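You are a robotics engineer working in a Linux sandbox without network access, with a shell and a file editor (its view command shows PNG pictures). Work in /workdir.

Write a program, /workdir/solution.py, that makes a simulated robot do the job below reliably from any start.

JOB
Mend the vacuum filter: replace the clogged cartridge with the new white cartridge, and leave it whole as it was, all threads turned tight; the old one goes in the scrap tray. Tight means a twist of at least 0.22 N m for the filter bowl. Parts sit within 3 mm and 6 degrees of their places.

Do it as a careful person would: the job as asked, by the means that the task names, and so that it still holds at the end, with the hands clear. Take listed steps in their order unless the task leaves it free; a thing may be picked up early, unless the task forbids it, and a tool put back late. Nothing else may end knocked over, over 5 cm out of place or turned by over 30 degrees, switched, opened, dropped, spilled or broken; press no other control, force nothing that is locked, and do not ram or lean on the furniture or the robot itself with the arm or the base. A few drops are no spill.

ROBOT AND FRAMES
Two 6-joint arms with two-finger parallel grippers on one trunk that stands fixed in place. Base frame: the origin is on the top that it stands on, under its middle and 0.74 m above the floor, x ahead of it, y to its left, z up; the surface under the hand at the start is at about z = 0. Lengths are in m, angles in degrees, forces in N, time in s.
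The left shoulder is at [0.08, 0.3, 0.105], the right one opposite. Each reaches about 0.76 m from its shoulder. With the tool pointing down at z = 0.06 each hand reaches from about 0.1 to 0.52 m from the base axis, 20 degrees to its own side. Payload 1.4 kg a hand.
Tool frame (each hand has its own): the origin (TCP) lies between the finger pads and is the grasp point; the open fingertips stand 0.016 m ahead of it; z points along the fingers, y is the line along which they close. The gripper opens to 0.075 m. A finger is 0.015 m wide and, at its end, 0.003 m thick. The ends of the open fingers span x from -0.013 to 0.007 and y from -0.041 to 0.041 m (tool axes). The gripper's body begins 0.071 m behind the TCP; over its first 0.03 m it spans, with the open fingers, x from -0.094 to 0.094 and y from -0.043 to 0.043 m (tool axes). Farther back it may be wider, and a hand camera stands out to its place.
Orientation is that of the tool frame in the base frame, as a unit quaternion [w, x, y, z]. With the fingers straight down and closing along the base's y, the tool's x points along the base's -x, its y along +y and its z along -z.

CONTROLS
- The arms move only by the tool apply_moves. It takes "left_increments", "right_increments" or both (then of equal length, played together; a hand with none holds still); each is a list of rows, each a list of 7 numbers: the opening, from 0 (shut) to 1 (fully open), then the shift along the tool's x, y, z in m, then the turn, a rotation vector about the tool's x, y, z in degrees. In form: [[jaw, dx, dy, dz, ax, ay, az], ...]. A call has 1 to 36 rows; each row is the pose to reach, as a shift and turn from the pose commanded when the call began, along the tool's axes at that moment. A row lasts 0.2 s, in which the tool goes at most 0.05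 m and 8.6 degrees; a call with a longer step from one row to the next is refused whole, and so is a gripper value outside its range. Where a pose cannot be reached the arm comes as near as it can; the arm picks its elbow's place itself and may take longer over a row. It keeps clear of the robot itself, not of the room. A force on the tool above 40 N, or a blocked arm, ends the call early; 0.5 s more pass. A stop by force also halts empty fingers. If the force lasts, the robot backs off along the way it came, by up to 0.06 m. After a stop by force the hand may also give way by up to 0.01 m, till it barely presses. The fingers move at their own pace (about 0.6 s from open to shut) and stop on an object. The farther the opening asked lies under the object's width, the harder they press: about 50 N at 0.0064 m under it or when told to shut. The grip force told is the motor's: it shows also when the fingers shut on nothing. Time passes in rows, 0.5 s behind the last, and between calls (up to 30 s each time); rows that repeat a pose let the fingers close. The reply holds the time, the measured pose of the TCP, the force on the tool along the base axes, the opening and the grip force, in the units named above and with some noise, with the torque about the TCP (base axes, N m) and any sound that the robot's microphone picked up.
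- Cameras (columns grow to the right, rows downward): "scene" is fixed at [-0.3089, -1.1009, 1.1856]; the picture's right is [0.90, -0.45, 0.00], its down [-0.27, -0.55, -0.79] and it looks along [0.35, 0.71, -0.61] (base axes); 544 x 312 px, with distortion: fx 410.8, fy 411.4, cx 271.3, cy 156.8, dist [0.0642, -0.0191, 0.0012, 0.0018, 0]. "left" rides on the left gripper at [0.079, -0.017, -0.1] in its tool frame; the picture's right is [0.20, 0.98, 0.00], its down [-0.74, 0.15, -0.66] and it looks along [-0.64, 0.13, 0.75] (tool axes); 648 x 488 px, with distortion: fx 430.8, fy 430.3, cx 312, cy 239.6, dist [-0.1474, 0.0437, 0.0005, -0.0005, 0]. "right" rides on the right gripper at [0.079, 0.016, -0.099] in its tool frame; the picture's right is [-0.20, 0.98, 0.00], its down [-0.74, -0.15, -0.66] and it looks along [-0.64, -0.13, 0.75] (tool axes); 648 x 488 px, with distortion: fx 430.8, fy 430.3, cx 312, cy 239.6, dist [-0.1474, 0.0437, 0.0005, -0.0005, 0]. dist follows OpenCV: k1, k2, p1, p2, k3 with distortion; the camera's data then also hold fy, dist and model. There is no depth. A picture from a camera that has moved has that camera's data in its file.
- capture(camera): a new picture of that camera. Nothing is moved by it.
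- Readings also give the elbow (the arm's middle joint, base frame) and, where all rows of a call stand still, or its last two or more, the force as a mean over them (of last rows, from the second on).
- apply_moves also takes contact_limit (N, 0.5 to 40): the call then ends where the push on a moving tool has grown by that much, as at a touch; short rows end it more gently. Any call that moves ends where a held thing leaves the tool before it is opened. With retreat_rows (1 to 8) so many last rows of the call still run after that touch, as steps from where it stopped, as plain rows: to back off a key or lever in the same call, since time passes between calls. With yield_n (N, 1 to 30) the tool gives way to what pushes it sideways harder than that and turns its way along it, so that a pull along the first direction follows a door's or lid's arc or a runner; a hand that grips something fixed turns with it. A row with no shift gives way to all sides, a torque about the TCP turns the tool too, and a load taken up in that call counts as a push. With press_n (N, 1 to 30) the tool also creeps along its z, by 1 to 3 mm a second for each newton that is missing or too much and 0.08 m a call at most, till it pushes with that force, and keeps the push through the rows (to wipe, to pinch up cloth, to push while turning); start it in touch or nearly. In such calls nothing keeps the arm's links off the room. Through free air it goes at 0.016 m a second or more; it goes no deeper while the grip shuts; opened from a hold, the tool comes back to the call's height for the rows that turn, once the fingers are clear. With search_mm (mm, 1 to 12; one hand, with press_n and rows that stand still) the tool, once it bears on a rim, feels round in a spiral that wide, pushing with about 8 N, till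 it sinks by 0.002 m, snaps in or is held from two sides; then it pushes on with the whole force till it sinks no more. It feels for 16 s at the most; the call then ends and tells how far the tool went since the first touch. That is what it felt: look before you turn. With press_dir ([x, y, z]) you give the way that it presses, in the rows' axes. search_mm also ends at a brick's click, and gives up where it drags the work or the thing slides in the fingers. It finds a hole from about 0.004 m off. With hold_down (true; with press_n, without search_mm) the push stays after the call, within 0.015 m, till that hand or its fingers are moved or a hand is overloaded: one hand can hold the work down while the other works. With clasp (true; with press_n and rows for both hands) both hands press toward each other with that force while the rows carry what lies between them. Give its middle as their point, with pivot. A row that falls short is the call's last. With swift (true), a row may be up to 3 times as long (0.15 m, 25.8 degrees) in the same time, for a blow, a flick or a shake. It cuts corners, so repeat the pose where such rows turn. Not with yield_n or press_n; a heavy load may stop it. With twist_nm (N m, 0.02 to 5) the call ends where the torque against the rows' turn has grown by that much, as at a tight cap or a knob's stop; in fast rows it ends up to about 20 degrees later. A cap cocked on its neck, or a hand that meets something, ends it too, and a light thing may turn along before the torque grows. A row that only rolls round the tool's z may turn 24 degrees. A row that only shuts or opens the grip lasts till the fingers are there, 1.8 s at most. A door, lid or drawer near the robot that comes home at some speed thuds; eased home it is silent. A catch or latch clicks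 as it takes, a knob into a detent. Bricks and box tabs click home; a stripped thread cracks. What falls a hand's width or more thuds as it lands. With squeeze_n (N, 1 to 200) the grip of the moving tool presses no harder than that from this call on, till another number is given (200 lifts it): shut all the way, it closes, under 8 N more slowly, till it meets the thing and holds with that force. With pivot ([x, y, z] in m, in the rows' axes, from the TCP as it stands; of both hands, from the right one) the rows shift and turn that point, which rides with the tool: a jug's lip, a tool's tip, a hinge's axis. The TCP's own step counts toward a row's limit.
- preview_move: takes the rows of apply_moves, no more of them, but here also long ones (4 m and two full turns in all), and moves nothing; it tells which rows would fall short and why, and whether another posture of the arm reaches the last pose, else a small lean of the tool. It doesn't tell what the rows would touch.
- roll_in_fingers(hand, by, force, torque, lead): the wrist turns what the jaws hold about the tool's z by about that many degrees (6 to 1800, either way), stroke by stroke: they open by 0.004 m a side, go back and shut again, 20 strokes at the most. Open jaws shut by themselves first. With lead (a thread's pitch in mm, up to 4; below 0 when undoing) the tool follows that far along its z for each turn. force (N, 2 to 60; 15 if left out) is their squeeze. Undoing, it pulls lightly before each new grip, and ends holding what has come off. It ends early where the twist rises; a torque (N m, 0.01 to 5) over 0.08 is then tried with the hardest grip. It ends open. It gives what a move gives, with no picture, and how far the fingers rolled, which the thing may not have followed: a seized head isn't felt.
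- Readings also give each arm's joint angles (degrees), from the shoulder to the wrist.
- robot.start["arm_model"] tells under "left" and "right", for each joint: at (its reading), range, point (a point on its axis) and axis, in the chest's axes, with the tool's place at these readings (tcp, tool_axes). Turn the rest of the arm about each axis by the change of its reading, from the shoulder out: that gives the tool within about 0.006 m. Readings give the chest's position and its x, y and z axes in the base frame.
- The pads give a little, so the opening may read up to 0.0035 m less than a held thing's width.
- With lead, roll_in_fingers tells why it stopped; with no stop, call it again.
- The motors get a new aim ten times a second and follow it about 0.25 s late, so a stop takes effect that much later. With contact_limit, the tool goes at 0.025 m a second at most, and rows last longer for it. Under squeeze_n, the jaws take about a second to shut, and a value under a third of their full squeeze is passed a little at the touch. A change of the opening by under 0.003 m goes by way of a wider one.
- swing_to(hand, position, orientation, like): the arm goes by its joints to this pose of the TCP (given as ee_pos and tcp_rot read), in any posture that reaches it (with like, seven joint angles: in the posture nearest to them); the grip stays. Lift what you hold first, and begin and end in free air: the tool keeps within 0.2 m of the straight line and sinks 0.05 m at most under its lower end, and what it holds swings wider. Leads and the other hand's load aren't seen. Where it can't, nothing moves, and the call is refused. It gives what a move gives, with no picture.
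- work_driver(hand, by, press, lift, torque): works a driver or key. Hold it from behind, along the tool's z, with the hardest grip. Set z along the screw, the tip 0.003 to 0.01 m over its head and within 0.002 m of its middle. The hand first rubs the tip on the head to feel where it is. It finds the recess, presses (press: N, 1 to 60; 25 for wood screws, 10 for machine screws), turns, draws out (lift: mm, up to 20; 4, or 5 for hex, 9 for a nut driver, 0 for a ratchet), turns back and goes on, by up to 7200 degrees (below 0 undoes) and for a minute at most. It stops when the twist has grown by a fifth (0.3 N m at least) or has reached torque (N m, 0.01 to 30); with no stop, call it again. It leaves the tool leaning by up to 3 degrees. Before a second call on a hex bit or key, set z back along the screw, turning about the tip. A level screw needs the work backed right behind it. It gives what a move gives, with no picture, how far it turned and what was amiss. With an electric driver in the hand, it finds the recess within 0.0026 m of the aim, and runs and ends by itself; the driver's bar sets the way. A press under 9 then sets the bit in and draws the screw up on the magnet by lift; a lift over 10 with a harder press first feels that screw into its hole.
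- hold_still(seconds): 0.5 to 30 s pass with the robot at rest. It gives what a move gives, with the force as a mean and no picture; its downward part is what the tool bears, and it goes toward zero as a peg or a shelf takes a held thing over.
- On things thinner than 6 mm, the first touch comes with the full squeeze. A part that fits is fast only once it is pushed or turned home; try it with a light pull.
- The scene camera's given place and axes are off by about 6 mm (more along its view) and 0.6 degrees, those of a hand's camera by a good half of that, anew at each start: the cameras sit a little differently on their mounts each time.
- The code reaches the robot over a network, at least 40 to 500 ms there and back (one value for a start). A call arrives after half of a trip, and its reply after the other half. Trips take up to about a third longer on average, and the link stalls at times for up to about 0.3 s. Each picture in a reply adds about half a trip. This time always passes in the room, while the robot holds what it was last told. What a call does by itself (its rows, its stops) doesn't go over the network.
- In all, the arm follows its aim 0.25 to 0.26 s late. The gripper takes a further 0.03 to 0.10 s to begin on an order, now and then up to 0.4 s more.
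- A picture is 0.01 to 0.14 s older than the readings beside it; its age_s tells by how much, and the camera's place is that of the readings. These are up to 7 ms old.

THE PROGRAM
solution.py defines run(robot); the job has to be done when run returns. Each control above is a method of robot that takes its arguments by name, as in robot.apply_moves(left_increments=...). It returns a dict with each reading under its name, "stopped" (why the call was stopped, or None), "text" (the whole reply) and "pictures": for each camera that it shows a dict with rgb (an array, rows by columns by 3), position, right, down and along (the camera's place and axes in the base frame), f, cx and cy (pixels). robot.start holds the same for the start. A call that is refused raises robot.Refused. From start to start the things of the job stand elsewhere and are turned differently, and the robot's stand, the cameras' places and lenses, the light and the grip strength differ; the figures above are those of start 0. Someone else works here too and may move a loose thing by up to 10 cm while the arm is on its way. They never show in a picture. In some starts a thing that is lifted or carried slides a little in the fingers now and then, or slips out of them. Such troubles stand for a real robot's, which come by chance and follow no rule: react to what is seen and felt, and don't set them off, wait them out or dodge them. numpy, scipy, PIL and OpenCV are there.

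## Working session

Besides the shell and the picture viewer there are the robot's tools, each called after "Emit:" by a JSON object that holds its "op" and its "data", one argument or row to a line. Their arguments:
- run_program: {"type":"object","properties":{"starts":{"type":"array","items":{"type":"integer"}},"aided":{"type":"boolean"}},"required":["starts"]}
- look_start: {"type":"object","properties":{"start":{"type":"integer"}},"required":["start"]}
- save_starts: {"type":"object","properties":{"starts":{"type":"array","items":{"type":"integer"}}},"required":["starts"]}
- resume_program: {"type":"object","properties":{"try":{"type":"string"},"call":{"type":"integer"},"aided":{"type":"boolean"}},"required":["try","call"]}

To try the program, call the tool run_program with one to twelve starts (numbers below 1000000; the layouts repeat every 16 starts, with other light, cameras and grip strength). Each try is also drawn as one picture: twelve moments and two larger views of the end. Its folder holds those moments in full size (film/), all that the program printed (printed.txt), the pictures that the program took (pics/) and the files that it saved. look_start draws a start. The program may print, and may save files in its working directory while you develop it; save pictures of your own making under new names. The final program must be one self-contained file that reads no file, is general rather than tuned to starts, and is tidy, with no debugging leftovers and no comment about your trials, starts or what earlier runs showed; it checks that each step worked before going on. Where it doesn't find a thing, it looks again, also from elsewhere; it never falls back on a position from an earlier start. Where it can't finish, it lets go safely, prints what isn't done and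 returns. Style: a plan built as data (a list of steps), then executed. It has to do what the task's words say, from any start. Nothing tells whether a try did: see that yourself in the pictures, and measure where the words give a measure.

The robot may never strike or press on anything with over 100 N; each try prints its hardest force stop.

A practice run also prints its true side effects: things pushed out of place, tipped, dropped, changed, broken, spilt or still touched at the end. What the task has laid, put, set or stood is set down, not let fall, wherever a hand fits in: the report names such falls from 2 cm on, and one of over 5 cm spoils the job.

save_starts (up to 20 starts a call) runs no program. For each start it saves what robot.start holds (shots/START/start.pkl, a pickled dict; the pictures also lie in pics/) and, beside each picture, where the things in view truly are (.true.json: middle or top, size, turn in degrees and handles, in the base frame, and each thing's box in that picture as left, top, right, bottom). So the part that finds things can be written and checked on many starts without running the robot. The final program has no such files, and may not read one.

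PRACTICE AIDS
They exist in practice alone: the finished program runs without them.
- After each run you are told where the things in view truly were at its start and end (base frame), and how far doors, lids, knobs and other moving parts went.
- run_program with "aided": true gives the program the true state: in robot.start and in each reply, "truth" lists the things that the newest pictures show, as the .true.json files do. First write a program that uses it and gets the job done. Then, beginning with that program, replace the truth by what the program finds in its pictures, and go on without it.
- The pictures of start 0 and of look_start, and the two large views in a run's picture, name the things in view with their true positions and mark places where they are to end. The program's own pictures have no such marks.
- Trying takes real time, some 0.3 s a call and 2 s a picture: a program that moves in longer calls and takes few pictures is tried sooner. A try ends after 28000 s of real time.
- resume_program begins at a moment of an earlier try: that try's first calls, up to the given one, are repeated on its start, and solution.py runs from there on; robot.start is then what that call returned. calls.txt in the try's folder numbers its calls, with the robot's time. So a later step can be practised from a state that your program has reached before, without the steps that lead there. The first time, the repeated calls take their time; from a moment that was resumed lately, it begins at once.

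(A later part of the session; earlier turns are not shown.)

```bash
cd /workdir; cat src/25_arm.py
```

```text
# ------------------------------------------------------------------------------------------------------------ arm

FULL_OPENING = 0.075
TRAVEL_Z = 0.155
CROSSBAR_ROW = 0.84
Load = namedtuple("Load", "shape grip")


class Arm:
    """One arm. Its poses are the readings, put right by what its camera has shown."""

    def __init__(self, robot, side):
        self.robot, self.side = robot, side
        model = robot.start["arm_model"][side]
        chest = pose(np.array(robot.start["chest axes"], float).T, robot.start["chest position"])
        moving = np.ptp(model["range"], axis=1) > 0
        self.axes = np.array([unit(chest[:3, :3] @ axis) for axis in np.array(model["axis"])[moving]])
        self.points = carried(chest, np.array(model["point"])[moving])
        self.limits = (np.array(model["range"]) - np.array(model["at"])[:, None])[moving].T * DEG
        self.rest = chest @ pose(nearest_rotation(np.array(model["tool_axes"]).T), model["tcp"])
        self.take(robot.start)
        self.jaw = min(1.0, self.opening / FULL_OPENING)
        self.given_mount = inv(self.measured) @ camera_pose(robot.start["pictures"][side])
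        self.mount, self.mount_merit = self.given_mount, 0
        self.slant, self.lift, self.offset = np.zeros(3), 0.0, np.zeros(3)
        self.load = None

    def take(self, reply):
        w, x, y, z = reply[f"{self.side}_tcp_rot"]
        self.measured = pose(Rotation.from_quat([x, y, z, w]).as_matrix(), reply[f"{self.side}_ee_pos"])
        self.opening = float(reply[f"{self.side}_grip_width"])
        self.force = np.array(reply[f"{self.side}_wrist_force"], float)
        self.torque = np.array(reply[f"{self.side}_torque"], float)

    @property
    def tool(self):
        rotation = turn(self.heading(self.measured) @ self.slant) @ self.measured[:3, :3]
        return pose(rotation, self.measured[:3, 3] + self.lift * UP + rotation @ self.offset)

    def as_read(self, tool):
        """What the readings will be when the tool is at a pose."""
        position = tool[:3, 3] - self.lift * UP - tool[:3, :3] @ self.offset
        return pose(turn(self.heading(pose(position=position)) @ -self.slant) @ tool[:3, :3], position)

    def heading(self, tool):
        x, y, _ = tool[:3, 3] - self.points[0]
        return turn(np.arctan2(y, x) * UP)

    def place_of(self, tool):
        """A pose as seen from the arm's foot: bearing, distance, height, lean (sideways, inward) and roll."""
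        x, y, _ = tool[:3, 3] - self.points[0]
        bearing = np.arctan2(y, x)
        local = turn(-bearing * UP) @ tool[:3, :3]
        lean = swing(-UP, local[:, 2])
        return np.r_[bearing, np.hypot(x, y), tool[2, 3], lean[:2], turn_of(turn(-lean) @ local @ DOWN)[2]]

    def pose_at(self, place):
        heading = turn(place[0] * UP)
        return pose(heading @ turn([*place[3:5], 0]) @ turn(place[5] * UP) @ DOWN,
                    heading @ [place[1], 0, place[2]] + self.points[0] * [1, 1, 0])

    def posture(self, position, roll=0.0, lean=0.0):
        """The pose at a position with the fingers down, leaning outward and rolled from the arm's heading."""
        return self.pose_at([*self.place_of(pose(DOWN, position))[:3], 0, -lean, roll])

    def reaches(self, tool, margin=2 * DEG):
        """Whether the joints can bring the tool to a pose with some room to spare."""
        target = self.as_read(tool)
        place, joints = self.place_of(target), np.zeros(len(self.axes))
        joints[0], joints[-1] = place[0] * self.axes[0, 2], place[5] * self.axes[-1, 2]
        for _ in range(25):
            frame, axes, points = np.eye(4), [], []
            for axis, point, angle in zip(self.axes, self.points, joints):
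                axes.append(frame[:3, :3] @ axis)
                points.append(carried(frame, point))
                rotation = turn(axis * angle)
                frame = frame @ pose(rotation, point - rotation @ point)
            frame = frame @ self.rest
            miss = np.r_[(target - frame)[:3, 3], 0.2 * turn_of(target[:3, :3] @ frame[:3, :3].T)]
            if norm(miss) < 3e-4:
                return True
            slopes = np.c_[np.cross(axes, frame[:3, 3] - points), 0.2 * np.array(axes)].T
            step = np.linalg.solve(slopes.T @ slopes + 1e-4 * np.eye(len(joints)), slopes.T @ miss)
            joints = np.clip(joints + step / max(1, norm(step) / 0.6), self.limits[0] + margin, self.limits[1] - margin)
        return False

    def play(self, poses, **options):
        """Run through poses, one a row. Returns why the robot stopped early, if it did."""
        origin, poses = self.measured, [self.as_read(each) for each in poses]
        while poses:
            rows = []
            while poses and len(rows) < 36 and norm(turn_of(inv(origin) @ poses[0])) < 170 * DEG:
                last = poses.pop(0)
                rows.append([self.jaw, *(inv(origin) @ last)[:3, 3], *(turn_of(inv(origin) @ last) / DEG)])
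            reply = self.robot.apply_moves(**{f"{self.side}_increments": np.array(rows).tolist()}, **options)
            self.take(reply)
            if reply["stopped"]:
                return reply["stopped"]
            origin = last
        return None

    def move(self, target, step=0.02, turn_step=7 * DEG, **options):
        """Go to a pose, swinging round the arm's foot."""
        start, end = self.place_of(self.tool), self.place_of(target)
        span = end - start
        length = norm([span[0] * max(start[1], end[1]), span[1], span[2]])
        angle = np.hypot(span[0] + span[5], norm(span[3:5]) + abs(span[0]) * norm(start[3:5]))
        count = int(np.ceil(max(length / step, angle / turn_step, 0.1)))
        paces = np.r_[0.4, np.ones(count - 1), 0.6] if count > 2 else np.ones(count)
        return self.play([self.pose_at(start + span * share) for share in np.cumsum(paces) / paces.sum()], **options)

    def go(self, target, within=0.003, step=0.02, **options):
        """Move through free air till the pose is reached."""
        for _ in range(4):
            miss = inv(self.tool) @ target
            distance = norm(miss[:3, 3]) + 0.04 * norm(turn_of(miss))
            if distance < within:
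                return
            aim = target if distance > 0.003 else self.tool @ pose(turn(turn_of(miss)), 0.6 * miss[:3, 3])
            stopped = self.move(aim, step, **options)
            if stopped:
                raise Trouble(f"the {self.side} hand was stopped on its way: {stopped}")

    def over(self, target):
        """The pose at travelling height over another one, leaning as little as the arm allows."""
        place = self.place_of(target)
        for lean in np.arange(0, 46, 3) * DEG:
            above = self.pose_at([place[0], place[1], TRAVEL_Z, 0, -lean, place[5]])
            if self.reaches(above):
                return above
        return None

    def rise(self):
        if self.tool[2, 3] < TRAVEL_Z - 0.008:
            above = self.over(self.tool)
            self.go(pose(position=(TRAVEL_Z - self.tool[2, 3]) * UP) @ self.tool if above is None else above, 0.008)

    def travel(self, target, within=0.003):
        """Go up, across and down to a pose."""
        if norm((target - self.tool)[:2, 3]) > 0.015 or norm(turn_of(inv(self.tool) @ target)) > 20 * DEG:
            self.rise()
            if target[2, 3] < TRAVEL_Z - 0.015:
                self.go(self.over(target), 0.01)
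        self.go(target, within)

    def set_jaw(self, opening, **options):
        self.jaw = min(1.0, opening / FULL_OPENING)
        self.play([self.tool], **options)

    def viewpoint(self, point):
        """A pose at travelling height from which the camera sees a point clear of the fingers."""
        sight = unit(np.array([-0.5, -self.mount[1, 3] * 4, 1.0]))
        for lean in np.arange(0, 31, 6) * DEG:
            for roll in np.array([0, 35, -35, 70, -70, 100, -100]) * DEG:
                tool = self.posture([point[0], point[1], TRAVEL_Z], roll, lean)
                for _ in range(4):
                    eye, ray = (tool @ self.mount)[:3, 3], tool[:3, :3] @ sight
                    miss = point - eye - ray * (point[2] - eye[2]) / ray[2]
                    tool = self.posture(tool[:3, 3] + miss, roll, lean)
                if norm(miss) < 0.015 and self.place_of(tool)[1] > 0.14 and self.reaches(tool):
                    return tool
        return None

    def look(self):
        """Take a picture; find in it the camera's seat by the fingers, or how the load sits in them."""
        shot = self.robot.capture(camera=self.side)["pictures"][self.side]
        self.measured = camera_pose(shot) @ inv(self.given_mount)
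        picture, fingers = Picture(shot, self.given_mount), finger_parts(self.opening)
        picture.hidden[int(CROSSBAR_ROW * len(picture.hidden)):] = 1
        if self.load is None:
            match = picture.fit(fingers, np.eye(4), [0.004] * 3 + [0.6 * DEG] * 3, 25)
            if match.count * match.share > self.mount_merit:
                self.mount, self.mount_merit = inv(match.pose) @ self.given_mount, match.count * match.share
        picture.camera = self.tool @ self.mount
        picture.hidden = np.maximum(picture.hidden, picture.cover(inv(self.mount), fingers, 3))
        if self.load is not None:
            self.measure_load(picture)
            picture.hidden = np.maximum(picture.hidden,
                                        picture.cover(inv(self.mount) @ self.load.grip, self.load.shape.parts, 3))
        return picture

    def measure_load(self, picture):
        shape, grip = self.load
        doubt = [0.004, 0.0007, 0.004, 1 * DEG, 4 * DEG, 1e-4]
        best = picture.fit(shape.parts, self.tool @ grip, doubt, 12, masked=False)
        self.load = Load(shape, inv(self.tool) @ best.pose)
        return best

    def level(self, picture, found, height):
        """Put the readings right by a thing that is known to stand upright at a height. Returns its pose."""
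        tcp = self.tool[:3, 3]
        rotation = turn(swing(found[:3, 2], UP))
        change = pose(rotation, tcp - rotation @ tcp)
        lift = (height - (change @ found)[2, 3]) * UP
        self.slant = self.slant + self.heading(self.tool).T @ turn_of(rotation)
        self.lift += lift[2]
        picture.camera = pose(position=lift) @ change @ picture.camera
        return pose(position=lift) @ change @ found

    def holding(self, grip, foot, roll, most_lean=0.0):
        """The tool's pose that has a thing, gripped so, as upright as the arm allows; None if it leans too much."""
        plumb = self.posture(foot, roll)
        rotation = turn(swing((plumb @ grip)[:3, 2], UP)) @ plumb[:3, :3]
        across = np.cross(unit((foot - self.points[0]) * [1, 1, 0]), UP)
        for lean in np.arange(0, most_lean + 1e-6, DEG):
            leaning = turn(across * lean) @ rotation
            tool = pose(leaning, foot - leaning @ grip[:3, 3])
            if self.reaches(tool, DEG):
                return tool
        return None
```

```bash
cd /workdir; cat src/30_job.py; cat dev/hooks.py dev/lib.py dev/lg.sh dev/t5.py
```

```text
# ------------------------------------------------------------------------------------------------------------ job

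LOOKOUTS = [(0.28, 0.16), (0.24, 0.0), (0.27, 0.34), (0.38, 0.05), (0.17, 0.12), (0.3, -0.15), (0.15, -0.08),
            (0.4, 0.25), (0.42, -0.12), (0.2, -0.25), (0.2, 0.42)]
ATTITUDES = {HEAD.name: [pose(turn(UP * angle * DEG)) for angle in range(0, 360, 12)],
             TRAY.name: [pose(turn(UP * angle * DEG)) for angle in range(0, 90, 15)]}
GRIP_HEIGHT = {BOWL.name: 0.036, WHITE.name: 0.03, CLOGGED.name: 0.03}
STROKE = 160 * DEG
SQUEEZE_N = 30


def grip_on(shape):
    """Where an upright thing's foot lies in the tool frame when it is gripped from above."""
    return pose(DOWN, GRIP_HEIGHT[shape.name] * UP)


class Job:
    def __init__(self, robot):
        self.arms = [Arm(robot, "left"), Arm(robot, "right")]
        self.arm = self.main = self.arms[0]
        self.last_seen = {}
        self.picture = None
        self.mounted = [CLOGGED, BOWL]

    @property
    def axis(self):
        return self.last_seen[HEAD.name][:3, 3]

    def use(self, arm):
        """Change hands; the one that has been at work goes back to its own side."""
        if arm is not self.arm:
            self.arm.rise()
            self.arm.go(self.arm.over(self.arm.pose_at([0, 0.24, 0, 0, 0, 0])), 0.01, 0.03)
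            self.arm = arm

    def look_at(self, point):
        """Take a picture of a point on the bench; False if no hand can."""
        for arm in [self.arm] + [arm for arm in self.arms if arm is not self.arm and self.arm.load is None]:
            viewpoint = arm.viewpoint(np.r_[point[:2], 0.02])
            if viewpoint is not None:
                self.use(arm)
                arm.travel(viewpoint, 0.01)
                self.picture = arm.look()
                return True
        return False

    def spot(self, shape, near=None, within=1.0):
        found = self.picture.find(shape, ATTITUDES.get(shape.name, [pose()]), near, within)
        if found is not None:
            self.last_seen[shape.name] = found
        return found

    def search(self, shape):
        """Find a thing on the bench, beginning where it was last seen."""
        points = list(LOOKOUTS)
        if shape.name in self.last_seen:
            last = self.last_seen[shape.name][:2, 3]
            points = [last] + sorted(points, key=lambda point: norm(point - last))
        for point in points:
            if self.look_at(point):
                for other in (WHITE, TRAY):
                    if other is not shape:
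                        self.spot(other)
                if self.spot(shape) is not None:
                    return self.last_seen[shape.name]
        raise Trouble(f"the {shape.name} is nowhere to be seen")

    def see_head(self):
        """Take a picture and put the filter's place and the arm's readings right by it."""
        self.picture = self.arm.look()
        doubt = [0.003, 0.003, 0.002, 1 * DEG, 1 * DEG, 1 * DEG]
        parts = HEAD.parts + [Part(cylinder(shape.radius + 0.001, SEAT_Z, SEAT_Z + 0.055)) for shape in self.mounted]
        match = self.picture.fit(parts, self.last_seen[HEAD.name], doubt, 14)
        found = match.pose if match.share > 0.6 and match.count > 50 else self.spot(HEAD, self.axis, 0.04)
        if found is None:
            raise Trouble("the filter cannot be made out")
        self.last_seen[HEAD.name] = self.arm.level(self.picture, found, 0.0)

    def face_filter(self):
        self.use(self.main)
        self.arm.travel(self.arm.viewpoint(self.axis + 0.02 * UP), 0.005)
        self.see_head()

    def on_head(self, shape, height):
        """A thing's pose if the last picture shows it on the filter, else None."""
        doubt = [0.002, 0.002, 0.004, 1.5 * DEG, 1.5 * DEG, 1e-4]
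        match = self.picture.fit(shape.parts, pose(position=self.axis + height * UP), doubt, 8)
        return match

    def shut_on(self, shape, grip):
        arm = self.arm
        arm.set_jaw(0, squeeze_n=SQUEEZE_N)
        if abs(arm.opening - 2 * shape.radius + 0.0015) > 0.004:
            raise Trouble(f"the fingers did not close on the {shape.name}")
        arm.load = Load(shape, grip)

    def let_go(self, room=0.016):
        arm = self.arm
        arm.load = None
        arm.set_jaw(arm.opening + room)

    def lower(self, target, force, slack=0.003):
        """Go down to a pose, gently; a touch on the way ends it. Tells whether the pose was reached."""
        for _ in range(3):
            if not self.arm.move(target, 0.004, contact_limit=force) or norm((target - self.arm.tool)[:3, 3]) < slack:
                return True
        return False

    def crowding(self, shape, foot, tool):
        """How much of the room that the open fingers need is not seen to be free."""
        x, y, z = np.meshgrid([-0.012, 0.0, 0.008], [0.01, 0.016, 0.022, 0.028], [0.018, 0.006])
        finger = np.c_[x.ravel(), shape.radius + y.ravel(), z.ravel()]
        points = carried(tool, np.vstack([finger, finger * [1, -1, 1]]))
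        own = self.picture.cover(inv(self.picture.camera) @ pose(position=foot), shape.parts, 3)
        free = np.where(self.picture.read(own, self.picture.pixels(points)) > 0.5, np.nan,
                        self.picture.share("bench", points))
        return 1 - np.nan_to_num(free, nan=0.8).mean()

    def best_roll(self, arm, shape, foot):
        """The roll at which a hand reaches an upright thing with the most room for its fingers, or None."""
        costs = {}
        for roll in np.arange(-100, 101, 20) * DEG:
            tool = arm.holding(grip_on(shape), foot, roll)
            if tool is not None and arm.holding(grip_on(shape), foot + 0.045 * UP, roll, 8 * DEG) is not None:
                costs[roll] = self.crowding(shape, foot, tool) + 0.03 * abs(roll)
        return min(costs, key=costs.get) if costs else None

    def pick_up(self, shape):
        """Take a thing from the bench with the main hand; what lies beyond its reach is first brought nearer."""
        foot = self.search(shape)[:3, 3] * [1, 1, 0]
        if self.best_roll(self.main, shape, foot) is None:
            self.use(next(arm for arm in self.arms if arm is not self.main))
            self.take_standing(shape)
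            self.set_aside()
        self.use(self.main)
        self.take_standing(shape)

    def take_standing(self, shape):
        arm, grip = self.arm, grip_on(shape)
        arm.set_jaw(FULL_OPENING)
        foot = arm.level(self.picture, self.search(shape), 0.0)[:3, 3]
        roll = self.best_roll(arm, shape, foot)
        if roll is None or arm is not self.arm:
            raise Trouble(f"the {shape.name} is out of reach")
        arm.set_jaw(2 * shape.radius + 0.022)
        arm.travel(arm.holding(grip, foot + (shape.height - grip[2, 3] + 0.032) * UP, roll, 20 * DEG))
        for _ in range(4):
            self.picture = arm.look()
            match = self.picture.fit(shape.parts, pose(position=foot), [0.004] * 3 + [1.5 * DEG] * 2 + [1e-4], 14)
            found = match.pose if match.share > 0.6 else self.spot(shape, foot, 0.03)
            if found is None:
                raise Trouble(f"the {shape.name} is no longer where it was")
            found = arm.level(self.picture, found, 0.0)
            foot, sitting = found[:3, 3], inv(arm.tool) @ found
            if norm((sitting - grip)[:3, 3] * [1, 1, 0.6]) < 0.002:
                break
            target = arm.holding(grip, foot, roll, 6 * DEG)
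            if target is None:
                raise Trouble(f"the {shape.name} is out of reach")
            if sitting[2, 3] > shape.height:
                arm.go(pose(position=(arm.tool - target)[2, 3] * 0.7 * UP) @ target)
            if not self.lower(target, 12):
                raise Trouble(f"something is in the way of the fingers beside the {shape.name}")
        self.shut_on(shape, pose(DOWN, sitting[:3, 3] * [1, 0, 1]))
        arm.go(pose(position=0.03 * UP) @ arm.tool, 0.01, 0.01)
        self.picture = arm.look()

    def set_down(self, foot, roll):
        arm = self.arm
        arm.travel(arm.holding(arm.load.grip, foot + 0.05 * UP, roll, 20 * DEG))
        self.picture = arm.look()
        shape = arm.load.shape
        arm.go(arm.holding(arm.load.grip, foot + 0.008 * UP, roll, 6 * DEG), step=0.01)
        self.lower(arm.holding(arm.load.grip, foot - 0.005 * UP, roll, 6 * DEG), 9, 0.007)
        self.last_seen[shape.name] = pose(position=foot)
        self.let_go()
        arm.go(pose(position=0.055 * UP) @ arm.tool, 0.01)

    def free_place(self):
        """A place that the last picture shows to be clear all round, and that the hands can reach."""
        x, y = np.meshgrid(np.arange(0.15, 0.4, 0.01), np.arange(-0.15, 0.3, 0.01))
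        places = np.c_[x.ravel(), y.ravel(), np.zeros(x.size)]
        around = np.vstack([circle(radius, 0.0, int(500 * radius)) for radius in np.arange(0.006, 0.06, 0.008)])
        free = self.picture.share("bench", places[:, None] + around)
        cost = np.nan_to_num(1 - free, nan=0.03).mean(axis=1) + 0.02 * norm(places - self.axis, axis=1)
        for index in cost.argsort()[:40]:
            if cost[index] < 0.02 and all(0.17 < arm.place_of(pose(DOWN, places[index]))[1] < 0.38
                                          for arm in {self.arm, self.main}):
                return places[index]
        return None

    def set_aside(self):
        points = [self.axis[:2] * [0.6, 0.8]] if self.arm is self.main else [(0.23, -0.02)]
        for point in points + LOOKOUTS:
            place = self.free_place() if self.look_at(point) else None
            if place is not None:
                return self.set_down(place, 0.0)
        raise Trouble("there is no free place on the bench")

    def over_head(self, grip, height, roll):
        tool = self.arm.holding(grip, self.axis + height * UP, roll, 12 * DEG)
        if tool is None:
            raise Trouble("the filter is out of reach")
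        return tool

    def straddle(self, shape, height, roll):
        """Bring the open fingers down round a thing on the filter."""
        arm, grip = self.arm, grip_on(shape)
        arm.set_jaw(2 * shape.radius + 0.02)
        arm.travel(self.over_head(grip, height + shape.height - grip[2, 3] + 0.026, 0.0))
        self.see_head()
        if not self.lower(self.over_head(grip, height, 0.0), 12):
            raise Trouble(f"something is in the way of the fingers beside the {shape.name}")
        self.see_head()
        arm.go(self.over_head(grip, height, roll), 0.001)

    def lift_off(self, height):
        """Draw the load up along the filter's axis till its foot is at a height."""
        arm = self.arm
        roll = arm.place_of(arm.tool)[5]
        self.mounted.pop()
        if not self.lower(self.over_head(arm.load.grip, height, roll), 15):
            raise Trouble(f"the {arm.load.shape.name} does not come off")

    def line_up(self, height, within):
        """Hold the load over the filter, on its axis as the camera shows them both."""
        arm = self.arm
        for _ in range(6):
            self.see_head()
            target = self.over_head(arm.load.grip, height, 0.0)
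            miss = (target - arm.tool) @ arm.load.grip
            if norm(miss[:2, 3]) < within and norm(miss[:3, 2]) < 1 * DEG and abs(miss[2, 3]) < 0.003:
                return
            arm.go(target, 0.0012, 0.01)

    def find_filter(self):
        self.search(HEAD)
        self.main = min(self.arms, key=lambda arm: norm(arm.points[0] - self.axis))
        self.face_filter()

    def unscrew_bowl(self):
        arm, grip, height = self.arm, grip_on(BOWL), BOWL_Z
        self.face_filter()
        self.straddle(BOWL, height, 0)
        for roll in (40, 80, -40, -80):
            arm.go(self.over_head(grip, height, roll * DEG), 0.002)
            self.see_head()
        for _ in range(12):
            self.shut_on(BOWL, grip)
            height += PITCH * STROKE / (2 * np.pi)
            arm.move(self.over_head(grip, height, STROKE / 2), turn_step=8 * DEG)
            before = arm.tool
            arm.move(pose(position=0.005 * UP) @ before, 0.003)
            if (arm.tool - before)[2, 3] > 0.003:
                return self.lift_off(SEAT_Z + WHITE.height + 0.012)
            arm.move(pose(position=-0.005 * UP) @ arm.tool)
            self.let_go()
            arm.go(self.over_head(grip, height, -STROKE / 2), 0.001)
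        raise Trouble("the bowl does not come free")

    def park_bowl(self):
        self.set_aside()

    def scrap_clogged(self):
        self.face_filter()
        self.straddle(CLOGGED, SEAT_Z, 0.0)
        self.shut_on(CLOGGED, grip_on(CLOGGED))
        self.lift_off(SPIGOT_Z + 0.015)
        self.set_down(self.search(TRAY)[:3, 3] * [1, 1, 0] + TRAY_FLOOR_Z * UP, 0.0)

    def fit_white(self):
        self.pick_up(WHITE)
        arm = self.arm
        self.face_filter()
        arm.travel(self.over_head(arm.load.grip, SPIGOT_Z + 0.02, 0.0))
        self.line_up(SPIGOT_Z + 0.006, 0.0006)
        self.lower(self.over_head(arm.load.grip, SEAT_Z - 0.005, 0.0), 8, 0.007)
        self.see_head()
        self.let_go()
        self.mounted.append(WHITE)
        self.face_filter()

    def screw_bowl_on(self):
        self.pick_up(BOWL)
        arm = self.arm
        self.face_filter()
        arm.travel(self.over_head(arm.load.grip, SEAT_Z + WHITE.height + 0.012, 0.0))
        self.line_up(SEAT_Z + WHITE.height + 0.008, 0.0015)
        self.lower(self.over_head(arm.load.grip, SEAT_Z + 0.01, 0.0), 10)
        self.line_up(SEAT_Z + 0.006, 0.0006)
        self.experiment()

    def experiment(self):
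        arm = self.arm
        arm.go(self.over_head(arm.load.grip, SEAT_Z + 0.006, STROKE / 2), 0.002)
        self.see_head()
        arm.go(self.over_head(arm.load.grip, SEAT_Z + 0.004, STROKE / 2), 0.001)
        self.lower(self.over_head(arm.load.grip, BOWL_Z, STROKE / 2), 8, 0.008)
        self.see_head()
        grip = arm.load.grip
        for k in range(12):
            height = (arm.tool @ grip)[2, 3]
            stopped = arm.move(self.over_head(grip, height, -STROKE / 2), turn_step=5 * DEG, press_n=4, twist_nm=0.3)
            arm.look()
            if stopped:
                break
            self.let_go()
            arm.go(self.over_head(grip, height, STROKE / 2), 0.001)
            self.shut_on(BOWL, grip)
        if arm.place_of(arm.tool)[5] > -40 * DEG and EXTRA:
            for k in range(14):
                arm.play([arm.tool @ pose(turn(UP * 4 * DEG))] * 3)
                arm.look()
        self.let_go()
        self.face_filter()


EXTRA = True
PLAN = [("find the filter", Job.find_filter), ("unscrew the bowl", Job.unscrew_bowl), ("park", Job.park_bowl),
        ("scrap", Job.scrap_clogged), ("white", Job.fit_white), ("bowl on", Job.screw_bowl_on)]


def run(robot):
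    job = Job(robot)
    for name, action in PLAN:
        print(name)
        action(job)

# ---- development hooks
import sys, pickle, traceback
np.set_printoptions(precision=1, suppress=True, linewidth=220)
class Spy:
    def __init__(s, robot): s.r=robot; s.start=robot.start; s.n=0; s.truth=robot.start.get('truth'); s.log=[]
    def _c(s,name,**k):
        s.n+=1; r=getattr(s.r,name)(**k)
        if r.get('truth'): s.truth=r['truth']
        return r
    def capture(s,**k): return s._c('capture',**k)
    def apply_moves(s,**k):
        r=s._c('apply_moves',**k); side='left' if 'left_increments' in k else 'right'; rows=k[side+'_increments']
        ex=[l for l in r['text'].split('\n') if not l.startswith(('right','chest','left','time')) and l.strip()]
        print('  #%d %s t%.0f %dr'%(s.n,side[0],r['time'],len(rows)),'j%.2f'%rows[-1][0],np.array(rows[-1][1:4])*1000,np.array(rows[-1][4:]),{a:b for a,b in k.items() if 'incr' not in a} or '','p',np.array(r[side+'_ee_pos'])*1000,'F',r[side+'_wrist_force'],'Tz',r[side+'_torque'][2],'w%.1f'%(r[side+'_grip_width']*1000),'q4 %.0f q6 %.0f'%(r[side+'_joint angles'][4],r[side+'_joint angles'][6]),' '.join(ex)[:170])
        return r
    def __getattr__(s,name): return lambda **k: s._c(name,**k)
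def _true(spy,name):
    for x in spy.truth or []:
        if name in x['name'] and 'centre' in x: return (np.array(x['centre'])*1000).astype(int).tolist(),x['yaw'],x['tilt']
_look=Arm.look; _level=Arm.level; _ml=Arm.measure_load; _fit=Picture.fit; _find=Picture.find
def look(self):
    p=_look(self); spy=self.robot
    print('  #%d look'%spy.n,self.side[0],'tool',self.tool[:3,3]*1000,*[(n[0],_true(spy,n)) for n in ('white','bowl','clog') if spy.truth and _true(spy,n)])
    spy.log.append(dict(camera=p.camera.copy(),n=spy.n,side=self.side,measured=self.measured.copy(),tool=self.tool,mount=self.mount.copy(),opening=self.opening,load=None if self.load is None else (self.load.shape.name,self.load.grip.copy()),truth=spy.truth))
    return p
def level(self,picture,found,height):
    r=_level(self,picture,found,height)
    print('     level ->',r[:3,3]*1000,'yaw %.1f'%(turn_of(r)[2]/DEG),'slant',self.slant[:2]/DEG,'lift %.1f roll %.0f'%(self.lift*1000,self.place_of(self.tool)[5]/DEG),'last fit %.2f %d'%picture.lastfit[1:])
    self.robot.log[-1].update(found=r.copy(),slant=self.slant.copy(),lift=self.lift,fit=picture.lastfit[1:])
    return r
def fit(self,*a,**k):
    self.lastfit=_fit(self,*a,**k); return self.lastfit
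def ml(self,picture):
    r=_ml(self,picture); g=self.load.grip
    print('     load',self.load.shape.name[:5],g[:3,3]*1000,turn_of(g[:3,:3]@DOWN)/DEG,'fit %.2f %d'%picture.lastfit[1:],'foot',(self.tool@g)[:3,3]*1000)
    return r
def find(self,shape,*a,**k):
    r=_find(self,shape,*a,**k)
    if r is not None: print('     found',shape.name[:6],r[:3,3]*1000,turn_of(r)/DEG)
    return r
Arm.look=look; Arm.level=level; Arm.measure_load=ml; Picture.fit=fit; Picture.find=find
_run=run
def run(robot):
    import contextlib
    spy=Spy(robot)
    with open('log.txt','w') as f, contextlib.redirect_stdout(f):
        try: _run(spy)
        except Exception: traceback.print_exc(file=sys.stdout)
    pickle.dump(spy.log,open('log.pkl','wb'))
    print([l[:110] for l in open('log.txt').read().split('\n') if l and not l.startswith(' ')][-2:])
import glob,json,sys,pickle,os,time,warnings
for _f in sorted(glob.glob('/workdir/src/[0-2]*.py')): exec(compile(open(_f).read(),_f,'exec'))
np.set_printoptions(precision=1,suppress=True,linewidth=200)
def shot(f):
    d=json.load(open(f.replace('.png','.json'))); d['rgb']=cv2.imread(f)[...,::-1].copy(); return d
def load(f):
    d=shot(f); p=Picture(d,camera_pose(d)); p.rgb=d['rgb']; return p
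def nominal(side):
    s=1 if side=='left' else -1
    al=unit(np.array([-0.6433,0.1333*s,0.7539])); rt=unit(np.array([0.2029*s,0.9792,0])); rt=unit(rt-al*(rt@al))
    return pose(np.array([rt,np.cross(al,rt),al]).T,[0.079,-0.0164*s,-0.0998])
def draw(p,items,k=2,reach=3):
    im=cv2.resize(p.rgb[...,::-1],None,fx=k,fy=k,interpolation=cv2.INTER_CUBIC)
    for parts,T,masked in items:
        P,uv,n,d=p.edge_points(inv(p.camera)@T,parts,reach,masked)
        for q,v in zip(uv,d): cv2.circle(im,tuple(np.round(q*k+(k-1)/2).astype(int)),max(1,int(k*.8)),(255,0,255) if np.isnan(v) else (0,255,255) if abs(v)<.7 else (0,0,255) if v>0 else (255,0,0),-1)
    return im
SH={s.name:s for s in (WHITE,CLOGGED,BOWL,TRAY,HEAD)}
def looks(run):
    log=pickle.load(open(f'/workdir/runs/{run}/log.pkl','rb'))
    fs=[f for f in sorted(glob.glob(f'/workdir/runs/{run}/pics/*.png')) if 'scene' not in f and '/000_' not in f]
    assert len(fs)>=len(log),(len(fs),len(log))
    for e,f in zip(log,fs): e['file']=f
    return log
def pic(e,mask_load=True):
    d=shot(e['file']); p=Picture(d,e['camera']); p.rgb=d['rgb']; p.hidden[int(.84*488):]=1
    p.hidden=np.maximum(p.hidden,p.cover(inv(e['mount']),finger_parts(e['opening']),3))
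    if e['load'] and mask_load: p.hidden=np.maximum(p.hidden,p.cover(inv(e['mount'])@e['load'][1],SH[e['load'][0]].parts,3))
    return p
def truth(e,name):
    for x in e['truth'] or []:
        if name in x['name'] and 'centre' in x: return np.array(x['centre']),x['yaw'],x['tilt']
#!/bin/bash
# lg.sh run from to [grep]
awk -v a=$2 -v b=$3 '{ if ($1 ~ /^#/) n=substr($1,2)+0; if (n>=a && n<=b) print }' /workdir/runs/$1/log.txt | sed "s/ q4 [-0-9]*//; s/stopped in row/STOP/; s/(left hand)//; s/the commanded pose now.*//; s/'//g; s/  */ /g; s/\[ /[/g" | cut -c1-${W:-200}
exec(open('dev/lib.py').read())
for run in sys.argv[1:]:
    L=looks(run); axis=truth(L[0],'clog')[0]*[1,1,0]; print(run)
    for e in L:
        if 'found' not in e or norm(e['found'][:2,3]-axis[:2])>.025: continue
        p=pic(e); m=p.fit(HEAD.parts+[Part(cylinder(.028,.052,.107))],inv(pose())@e['found'],[.01]*3+[3*DEG]*3,20)
        H=m.pose; out=''
        fw=unit(-(e['tool'][:3,0])*[1,1,0]); Rh=np.array([fw,np.cross(UP,fw),UP])
        for nm,shape,z in (('bowl',BOWL,.04),('clog',CLOGGED,.052),('white',WHITE,.052)):
            t=truth(e,nm); on=t is not None and norm(t[0][:2]-axis[:2])<.004
            held=e['load'] and nm in e['load'][0]
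            if held and on:
                D=inv(H)@e['tool']@e['load'][1]; out+=f" | HELD {nm} {Rh@(D[:3,3]-(t[0]-axis-UP*shape.height/2))*1000} tilt {Rh@swing(UP,D[:3,2])/DEG}"
            elif not held and (nm!='clog' or norm(truth(e,'bowl')[0][:2]-axis[:2])>.01 if truth(e,'bowl') else True):
                b=p.fit(shape.parts,H@pose(position=UP*z),[.002,.002,.004,1.5*DEG,1.5*DEG,1e-4],8); D=inv(H)@b.pose
                body=np.nanmean(p.share(shape.probes[1][0],carried(H@pose(position=UP*z),shape.probes[1][1])))
                out+=f" | {nm} {'ON ' if on else 'off'} {b.share:.2f} {b.count} c{body:.2f}"+(f" {Rh@(D[:3,3]-UP*z)*1000}" if on else '')
        print(e['n'],'z%.0f'%(e['tool'][2,3]*1000),'%.2f'%m.share,out.replace('  ',' '))
```

View /workdir/start0/pics/000_scene.png

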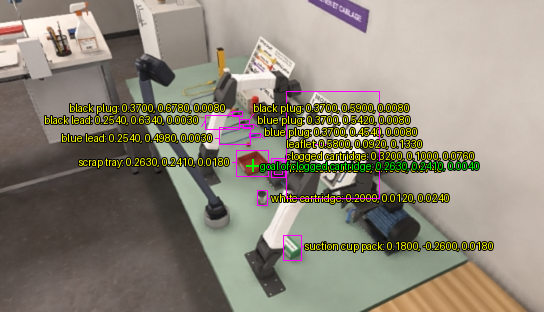

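```bash
cd /workdir; ls runs; ls runs/010_start0 runs/010_start0/pics | head -70; cat dev/shapefit.py dev/mont.py dev/base0.py; cat shots/0/pics/*scene*.true.json | head -c 2500
```

```text
002_start1
003_start3
004_start3
005_start3
006_start3
007_start3
008_start0
009_start0
009_start1
009_start2
010_start0
010_start1
010_start2
011_start0
runs/010_start0:
calls.txt
film
film.png
log.pkl
log.txt
pics
printed.txt
solution.py

runs/010_start0/pics:
000_left.json
000_left.png
000_right.json
000_right.png
000_scene.json
000_scene.png
003_left.json
003_left.png
006_left.json
006_left.png
008_left.json
008_left.png
013_left.json
013_left.png
015_left.json
015_left.png
019_left.json
019_left.png
021_left.json
021_left.png
025_left.json
025_left.png
028_left.json
028_left.png
097_left.json
097_left.png
100_left.json
100_left.png
111_left.json
111_left.png
115_left.json
115_left.png
117_left.json
117_left.png
123_left.json
123_left.png
127_left.json
127_left.png
135_left.json
135_left.png
138_left.json
138_left.png
142_left.json
142_left.png
146_left.json
146_left.png
149_left.json
149_left.png
152_left.json
152_left.png
156_left.json
156_left.png
160_left.json
160_left.png
162_left.json
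162_left.png
166_left.json
166_left.png
169_left.json
from scipy.spatial import cKDTree
def shapefit(make,x,obs,prior=0.05,its=8):
    """obs: list of [picture, pose guess, doubt, masked]"""
    x=np.array(x,float); cur=[o[1] for o in obs]
    for it in range(its):
        Hs=np.eye(len(x))*prior; g=np.zeros(len(x)); shares=[]
        for k,(p,G,doubt,masked) in enumerate(obs):
            parts=make(x); m=p.fit(parts,G,doubt,14,masked); cur[k]=m.pose; shares.append(m.share); view=inv(p.camera)@m.pose
            rows=[]
            for i,part in enumerate(parts):
                if not part.cues: continue
                only=[q if j==i else q._replace(cues=()) for j,q in enumerate(parts)]
                P,uv,n,d=p.edge_points(view,only,5 if it<4 else 3,masked); ok=np.isfinite(d); P,uv,n,d=P[ok],uv[ok],n[ok],d[ok]
                if not len(d): continue
                def off(x):
                    u=p.outline(view,make(x)[i].corners)[1]; u=np.vstack([u+(np.roll(u,1,0)-u)*t for t in np.linspace(0,1,6)]); return ((u[cKDTree(u).query(uv)[1]]-uv)*n).sum(1)
                Jx=np.column_stack([(off(x+.25*e)-off(x-.25*e))/.5 for e in np.eye(len(x))])
                Jp=np.column_stack([((p.project(carried(view@pose(turn(e[3:]),e[:3]),P))-uv)*n).sum(1)/1e-5 for e in np.eye(6)*1e-5])
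                rows.append((Jx,Jp,d))
            Jx,Jp,d=[np.concatenate(c) for c in zip(*rows)]
            w=1/(1+(d/1.0)**2); pri=np.diag(1/np.square(doubt))*2.25; A=inv(Jp.T*w@Jp+pri); D=inv(G)@m.pose; c=np.r_[D[:3,3],turn_of(D)]
            Hs+=Jx.T*w@Jx-(Jx.T*w@Jp)@A@(Jp.T*w@Jx); g+=Jx.T*w@d-(Jx.T*w@Jp)@A@(Jp.T*w@d-pri@c)
        x=x+np.linalg.solve(Hs,g)
    print(x,np.round(shares,2))
    return x,cur
import sys,cv2,numpy as np,glob,os
out=sys.argv[1]; cols=int(sys.argv[2]); sc=float(sys.argv[3]); fs=sys.argv[4:]
ims=[]
for f in fs:
    im=cv2.imread(f)
    h,w=im.shape[:2]; k=min(648/w,488/h)*sc
    im=cv2.resize(im,None,fx=k,fy=k,interpolation=cv2.INTER_AREA if k<1 else cv2.INTER_CUBIC)
    c=np.zeros((int(488*sc)+1,int(648*sc)+1,3),np.uint8); c[:im.shape[0],:im.shape[1]]=im
    lab=f.replace('runs/','').replace('/pics','').replace('.png','')
    cv2.putText(c,lab,(4,14),0,0.45,(0,0,0),3); cv2.putText(c,lab,(4,14),0,0.45,(0,255,255),1); ims.append(c)
while len(ims)%cols: ims.append(np.zeros_like(ims[0]))
cv2.imwrite(out,np.vstack([np.hstack(ims[i:i+cols]) for i in range(0,len(ims),cols)]))
import numpy as np, pickle, cv2, os, sys, time
from scipy.spatial.transform import Rotation as Rot
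def down(yaw,pitch=0):
    return Rot.from_euler('z',yaw,degrees=True).as_matrix()@Rot.from_euler('y',-pitch,degrees=True).as_matrix()@np.diag([-1.,1,-1])
class H:
    def __init__(s,robot,side):
        s.robot=robot; s.side=side; s.r=robot.start; s.jaw=1.0; s.log=[]
    def pose(s):
        q=s.r[s.side+'_tcp_rot']
        return np.array(s.r[s.side+'_ee_pos']),Rot.from_quat([q[1],q[2],q[3],q[0]]).as_matrix()
    def show(s,tag=''):
        p,R=s.pose(); r=s.r; k=s.side
        print(tag,'t',r['time'],'p',p,'z',np.round(R[:,2],3),'yaw %.1f'%np.degrees(np.arctan2(-R[1,0],-R[0,0])),'F',r[k+'_wrist_force'],'T',r[k+'_torque'],'w',r[k+'_grip_width'],r[k+'_grasp_force'],'q',r[k+'_joint angles'],'stop',r['stopped'])
    def rel(s,d,rv=(0,0,0),step=0.03,astep=7,hold=0,**kw):
        d=np.array(d,float); rv=np.array(rv,float)
        n=int(max(1,np.ceil(np.linalg.norm(d)/step),np.ceil(np.linalg.norm(rv)/astep)))
        rows=[[s.jaw,*(d*(i+1)/n),*(rv*(i+1)/n)] for i in range(n)]
        rows+= [rows[-1]]*hold
        s.r=s.robot.apply_moves(**{s.side+'_increments':[[float(v) for v in r] for r in rows]},**kw)
        return s.r
    def go(s,p,R,it=1,**kw):
        for i in range(it):
            p0,R0=s.pose()
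            s.rel(R0.T@(np.array(p)-p0),np.degrees(Rot.from_matrix(R0.T@R).as_rotvec()),**kw)
        return s.r
    def grip(s,j,**kw):
        s.jaw=j; return s.rel((0,0,0),**kw)
    def pic(s,cam=None):
        r=s.robot.capture(camera=cam or s.side)
        s.log.append(r)
        return r
def extra(r):
    print('   |',[l for l in r['text'].split('\n') if not l.startswith(('right','chest','left_','time'))])
def tr(r):
    print('   T',[(x['name'][:7],x['centre'],x['yaw'],x['tilt']) for x in r.get('truth',[]) if 'cartr' in x['name'] or 'bowl' in x['name']])
{"time_s": 0.0, "things": [{"name": "white cartridge", "centre": [0.2, 0.012, 0.024], "size": [0.036, 0.036, 0.048], "yaw": -123.0, "tilt": 0, "foot_top_z": [0.0, 0.048], "box": [257, 190, 267, 205]}, {"name": "filter bowl", "centre": [0.32, 0.1, 0.074], "size": [0.054, 0.053, 0.068], "yaw": -90.0, "tilt": 0, "foot_top_z": [0.04, 0.108], "box": [271, 158, 285, 177]}, {"name": "clogged cartridge", "centre": [0.32, 0.1, 0.076], "size": [0.036, 0.036, 0.048], "yaw": -90.0, "tilt": 0, "foot_top_z": [0.052, 0.1], "box": [274, 160, 282, 174]}, {"name": "scrap tray", "top": [0.263, 0.241, 0.004], "size": [0.1, 0.1], "yaw": -85.0}, {"name": "red cap", "centre": [0.31, 0.395, 0.008], "size": [0.019, 0.019, 0.016], "yaw": -180.0, "tilt": 0, "foot_top_z": [0.0, 0.016]}, {"name": "scrap tray", "centre": [0.263, 0.241, 0.018], "size": [0.11, 0.11, 0.035], "yaw": -85.0, "tilt": 0, "foot_top_z": [0.0, 0.035], "box": [236, 150, 268, 176]}, {"name": "blue plug", "centre": [0.37, 0.454, 0.008], "size": [0.016, 0.016, 0.057], "yaw": -90.0, "tilt": 90, "foot_top_z": [0.0, 0.016], "box": [249, 133, 260, 137]}, {"name": "suction cup pack", "centre": [0.18, -0.26, 0.018], "size": [0.075, 0.046, 0.036], "yaw": -80.0, "tilt": 0, "foot_top_z":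 [0.0, 0.036], "box": [283, 235, 301, 260]}, {"name": "leaflet", "centre": [0.58, 0.092, 0.133], "size": [0.42, 0.193, 0.265], "yaw": -86.0, "tilt": 0, "foot_top_z": [0.0, 0.265], "box": [286, 91, 379, 198]}, {"name": "blue plug", "centre": [0.37, 0.542, 0.008], "size": [0.016, 0.016, 0.057], "yaw": -90.0, "tilt": 90, "foot_top_z": [0.0, 0.016], "box": [243, 124, 253, 128]}, {"name": "blue lead", "centre": [0.254, 0.498, 0.003], "corners": [[0.192, 0.472, 0.002], [0.344, 0.454, 0.008], [0.344, 0.542, 0.008], [0.189, 0.526, 0.002]], "top_z": 0.008, "box": [219, 127, 250, 144]}, {"name": "black plug", "centre": [0.37, 0.59, 0.008], "size": [0.016, 0.016, 0.057], "yaw": -90.0, "tilt": 90, "foot_top_z": [0.0, 0.016], "box": [239, 119, 249, 124]}, {"name": "black lead", "centre": [0.254, 0.634, 0.003], "corners": [[0.191, 0.607, 0.002], [0.344, 0.59, 0.008], [0.344, 0.678, 0.008], [0.193, 0.666, 0.002]], "top_z": 0.008, "box": [205, 115, 239, 129]}, {"name": "black plug", "centre": [0.37, 0.678, 0.008], "size": [0.016, 0.016, 0.057], "yaw": -90.0, "tilt": 90, "foot_top_z": [0.0, 0.016], "box": [232, 111, 242, 116]}]}
```

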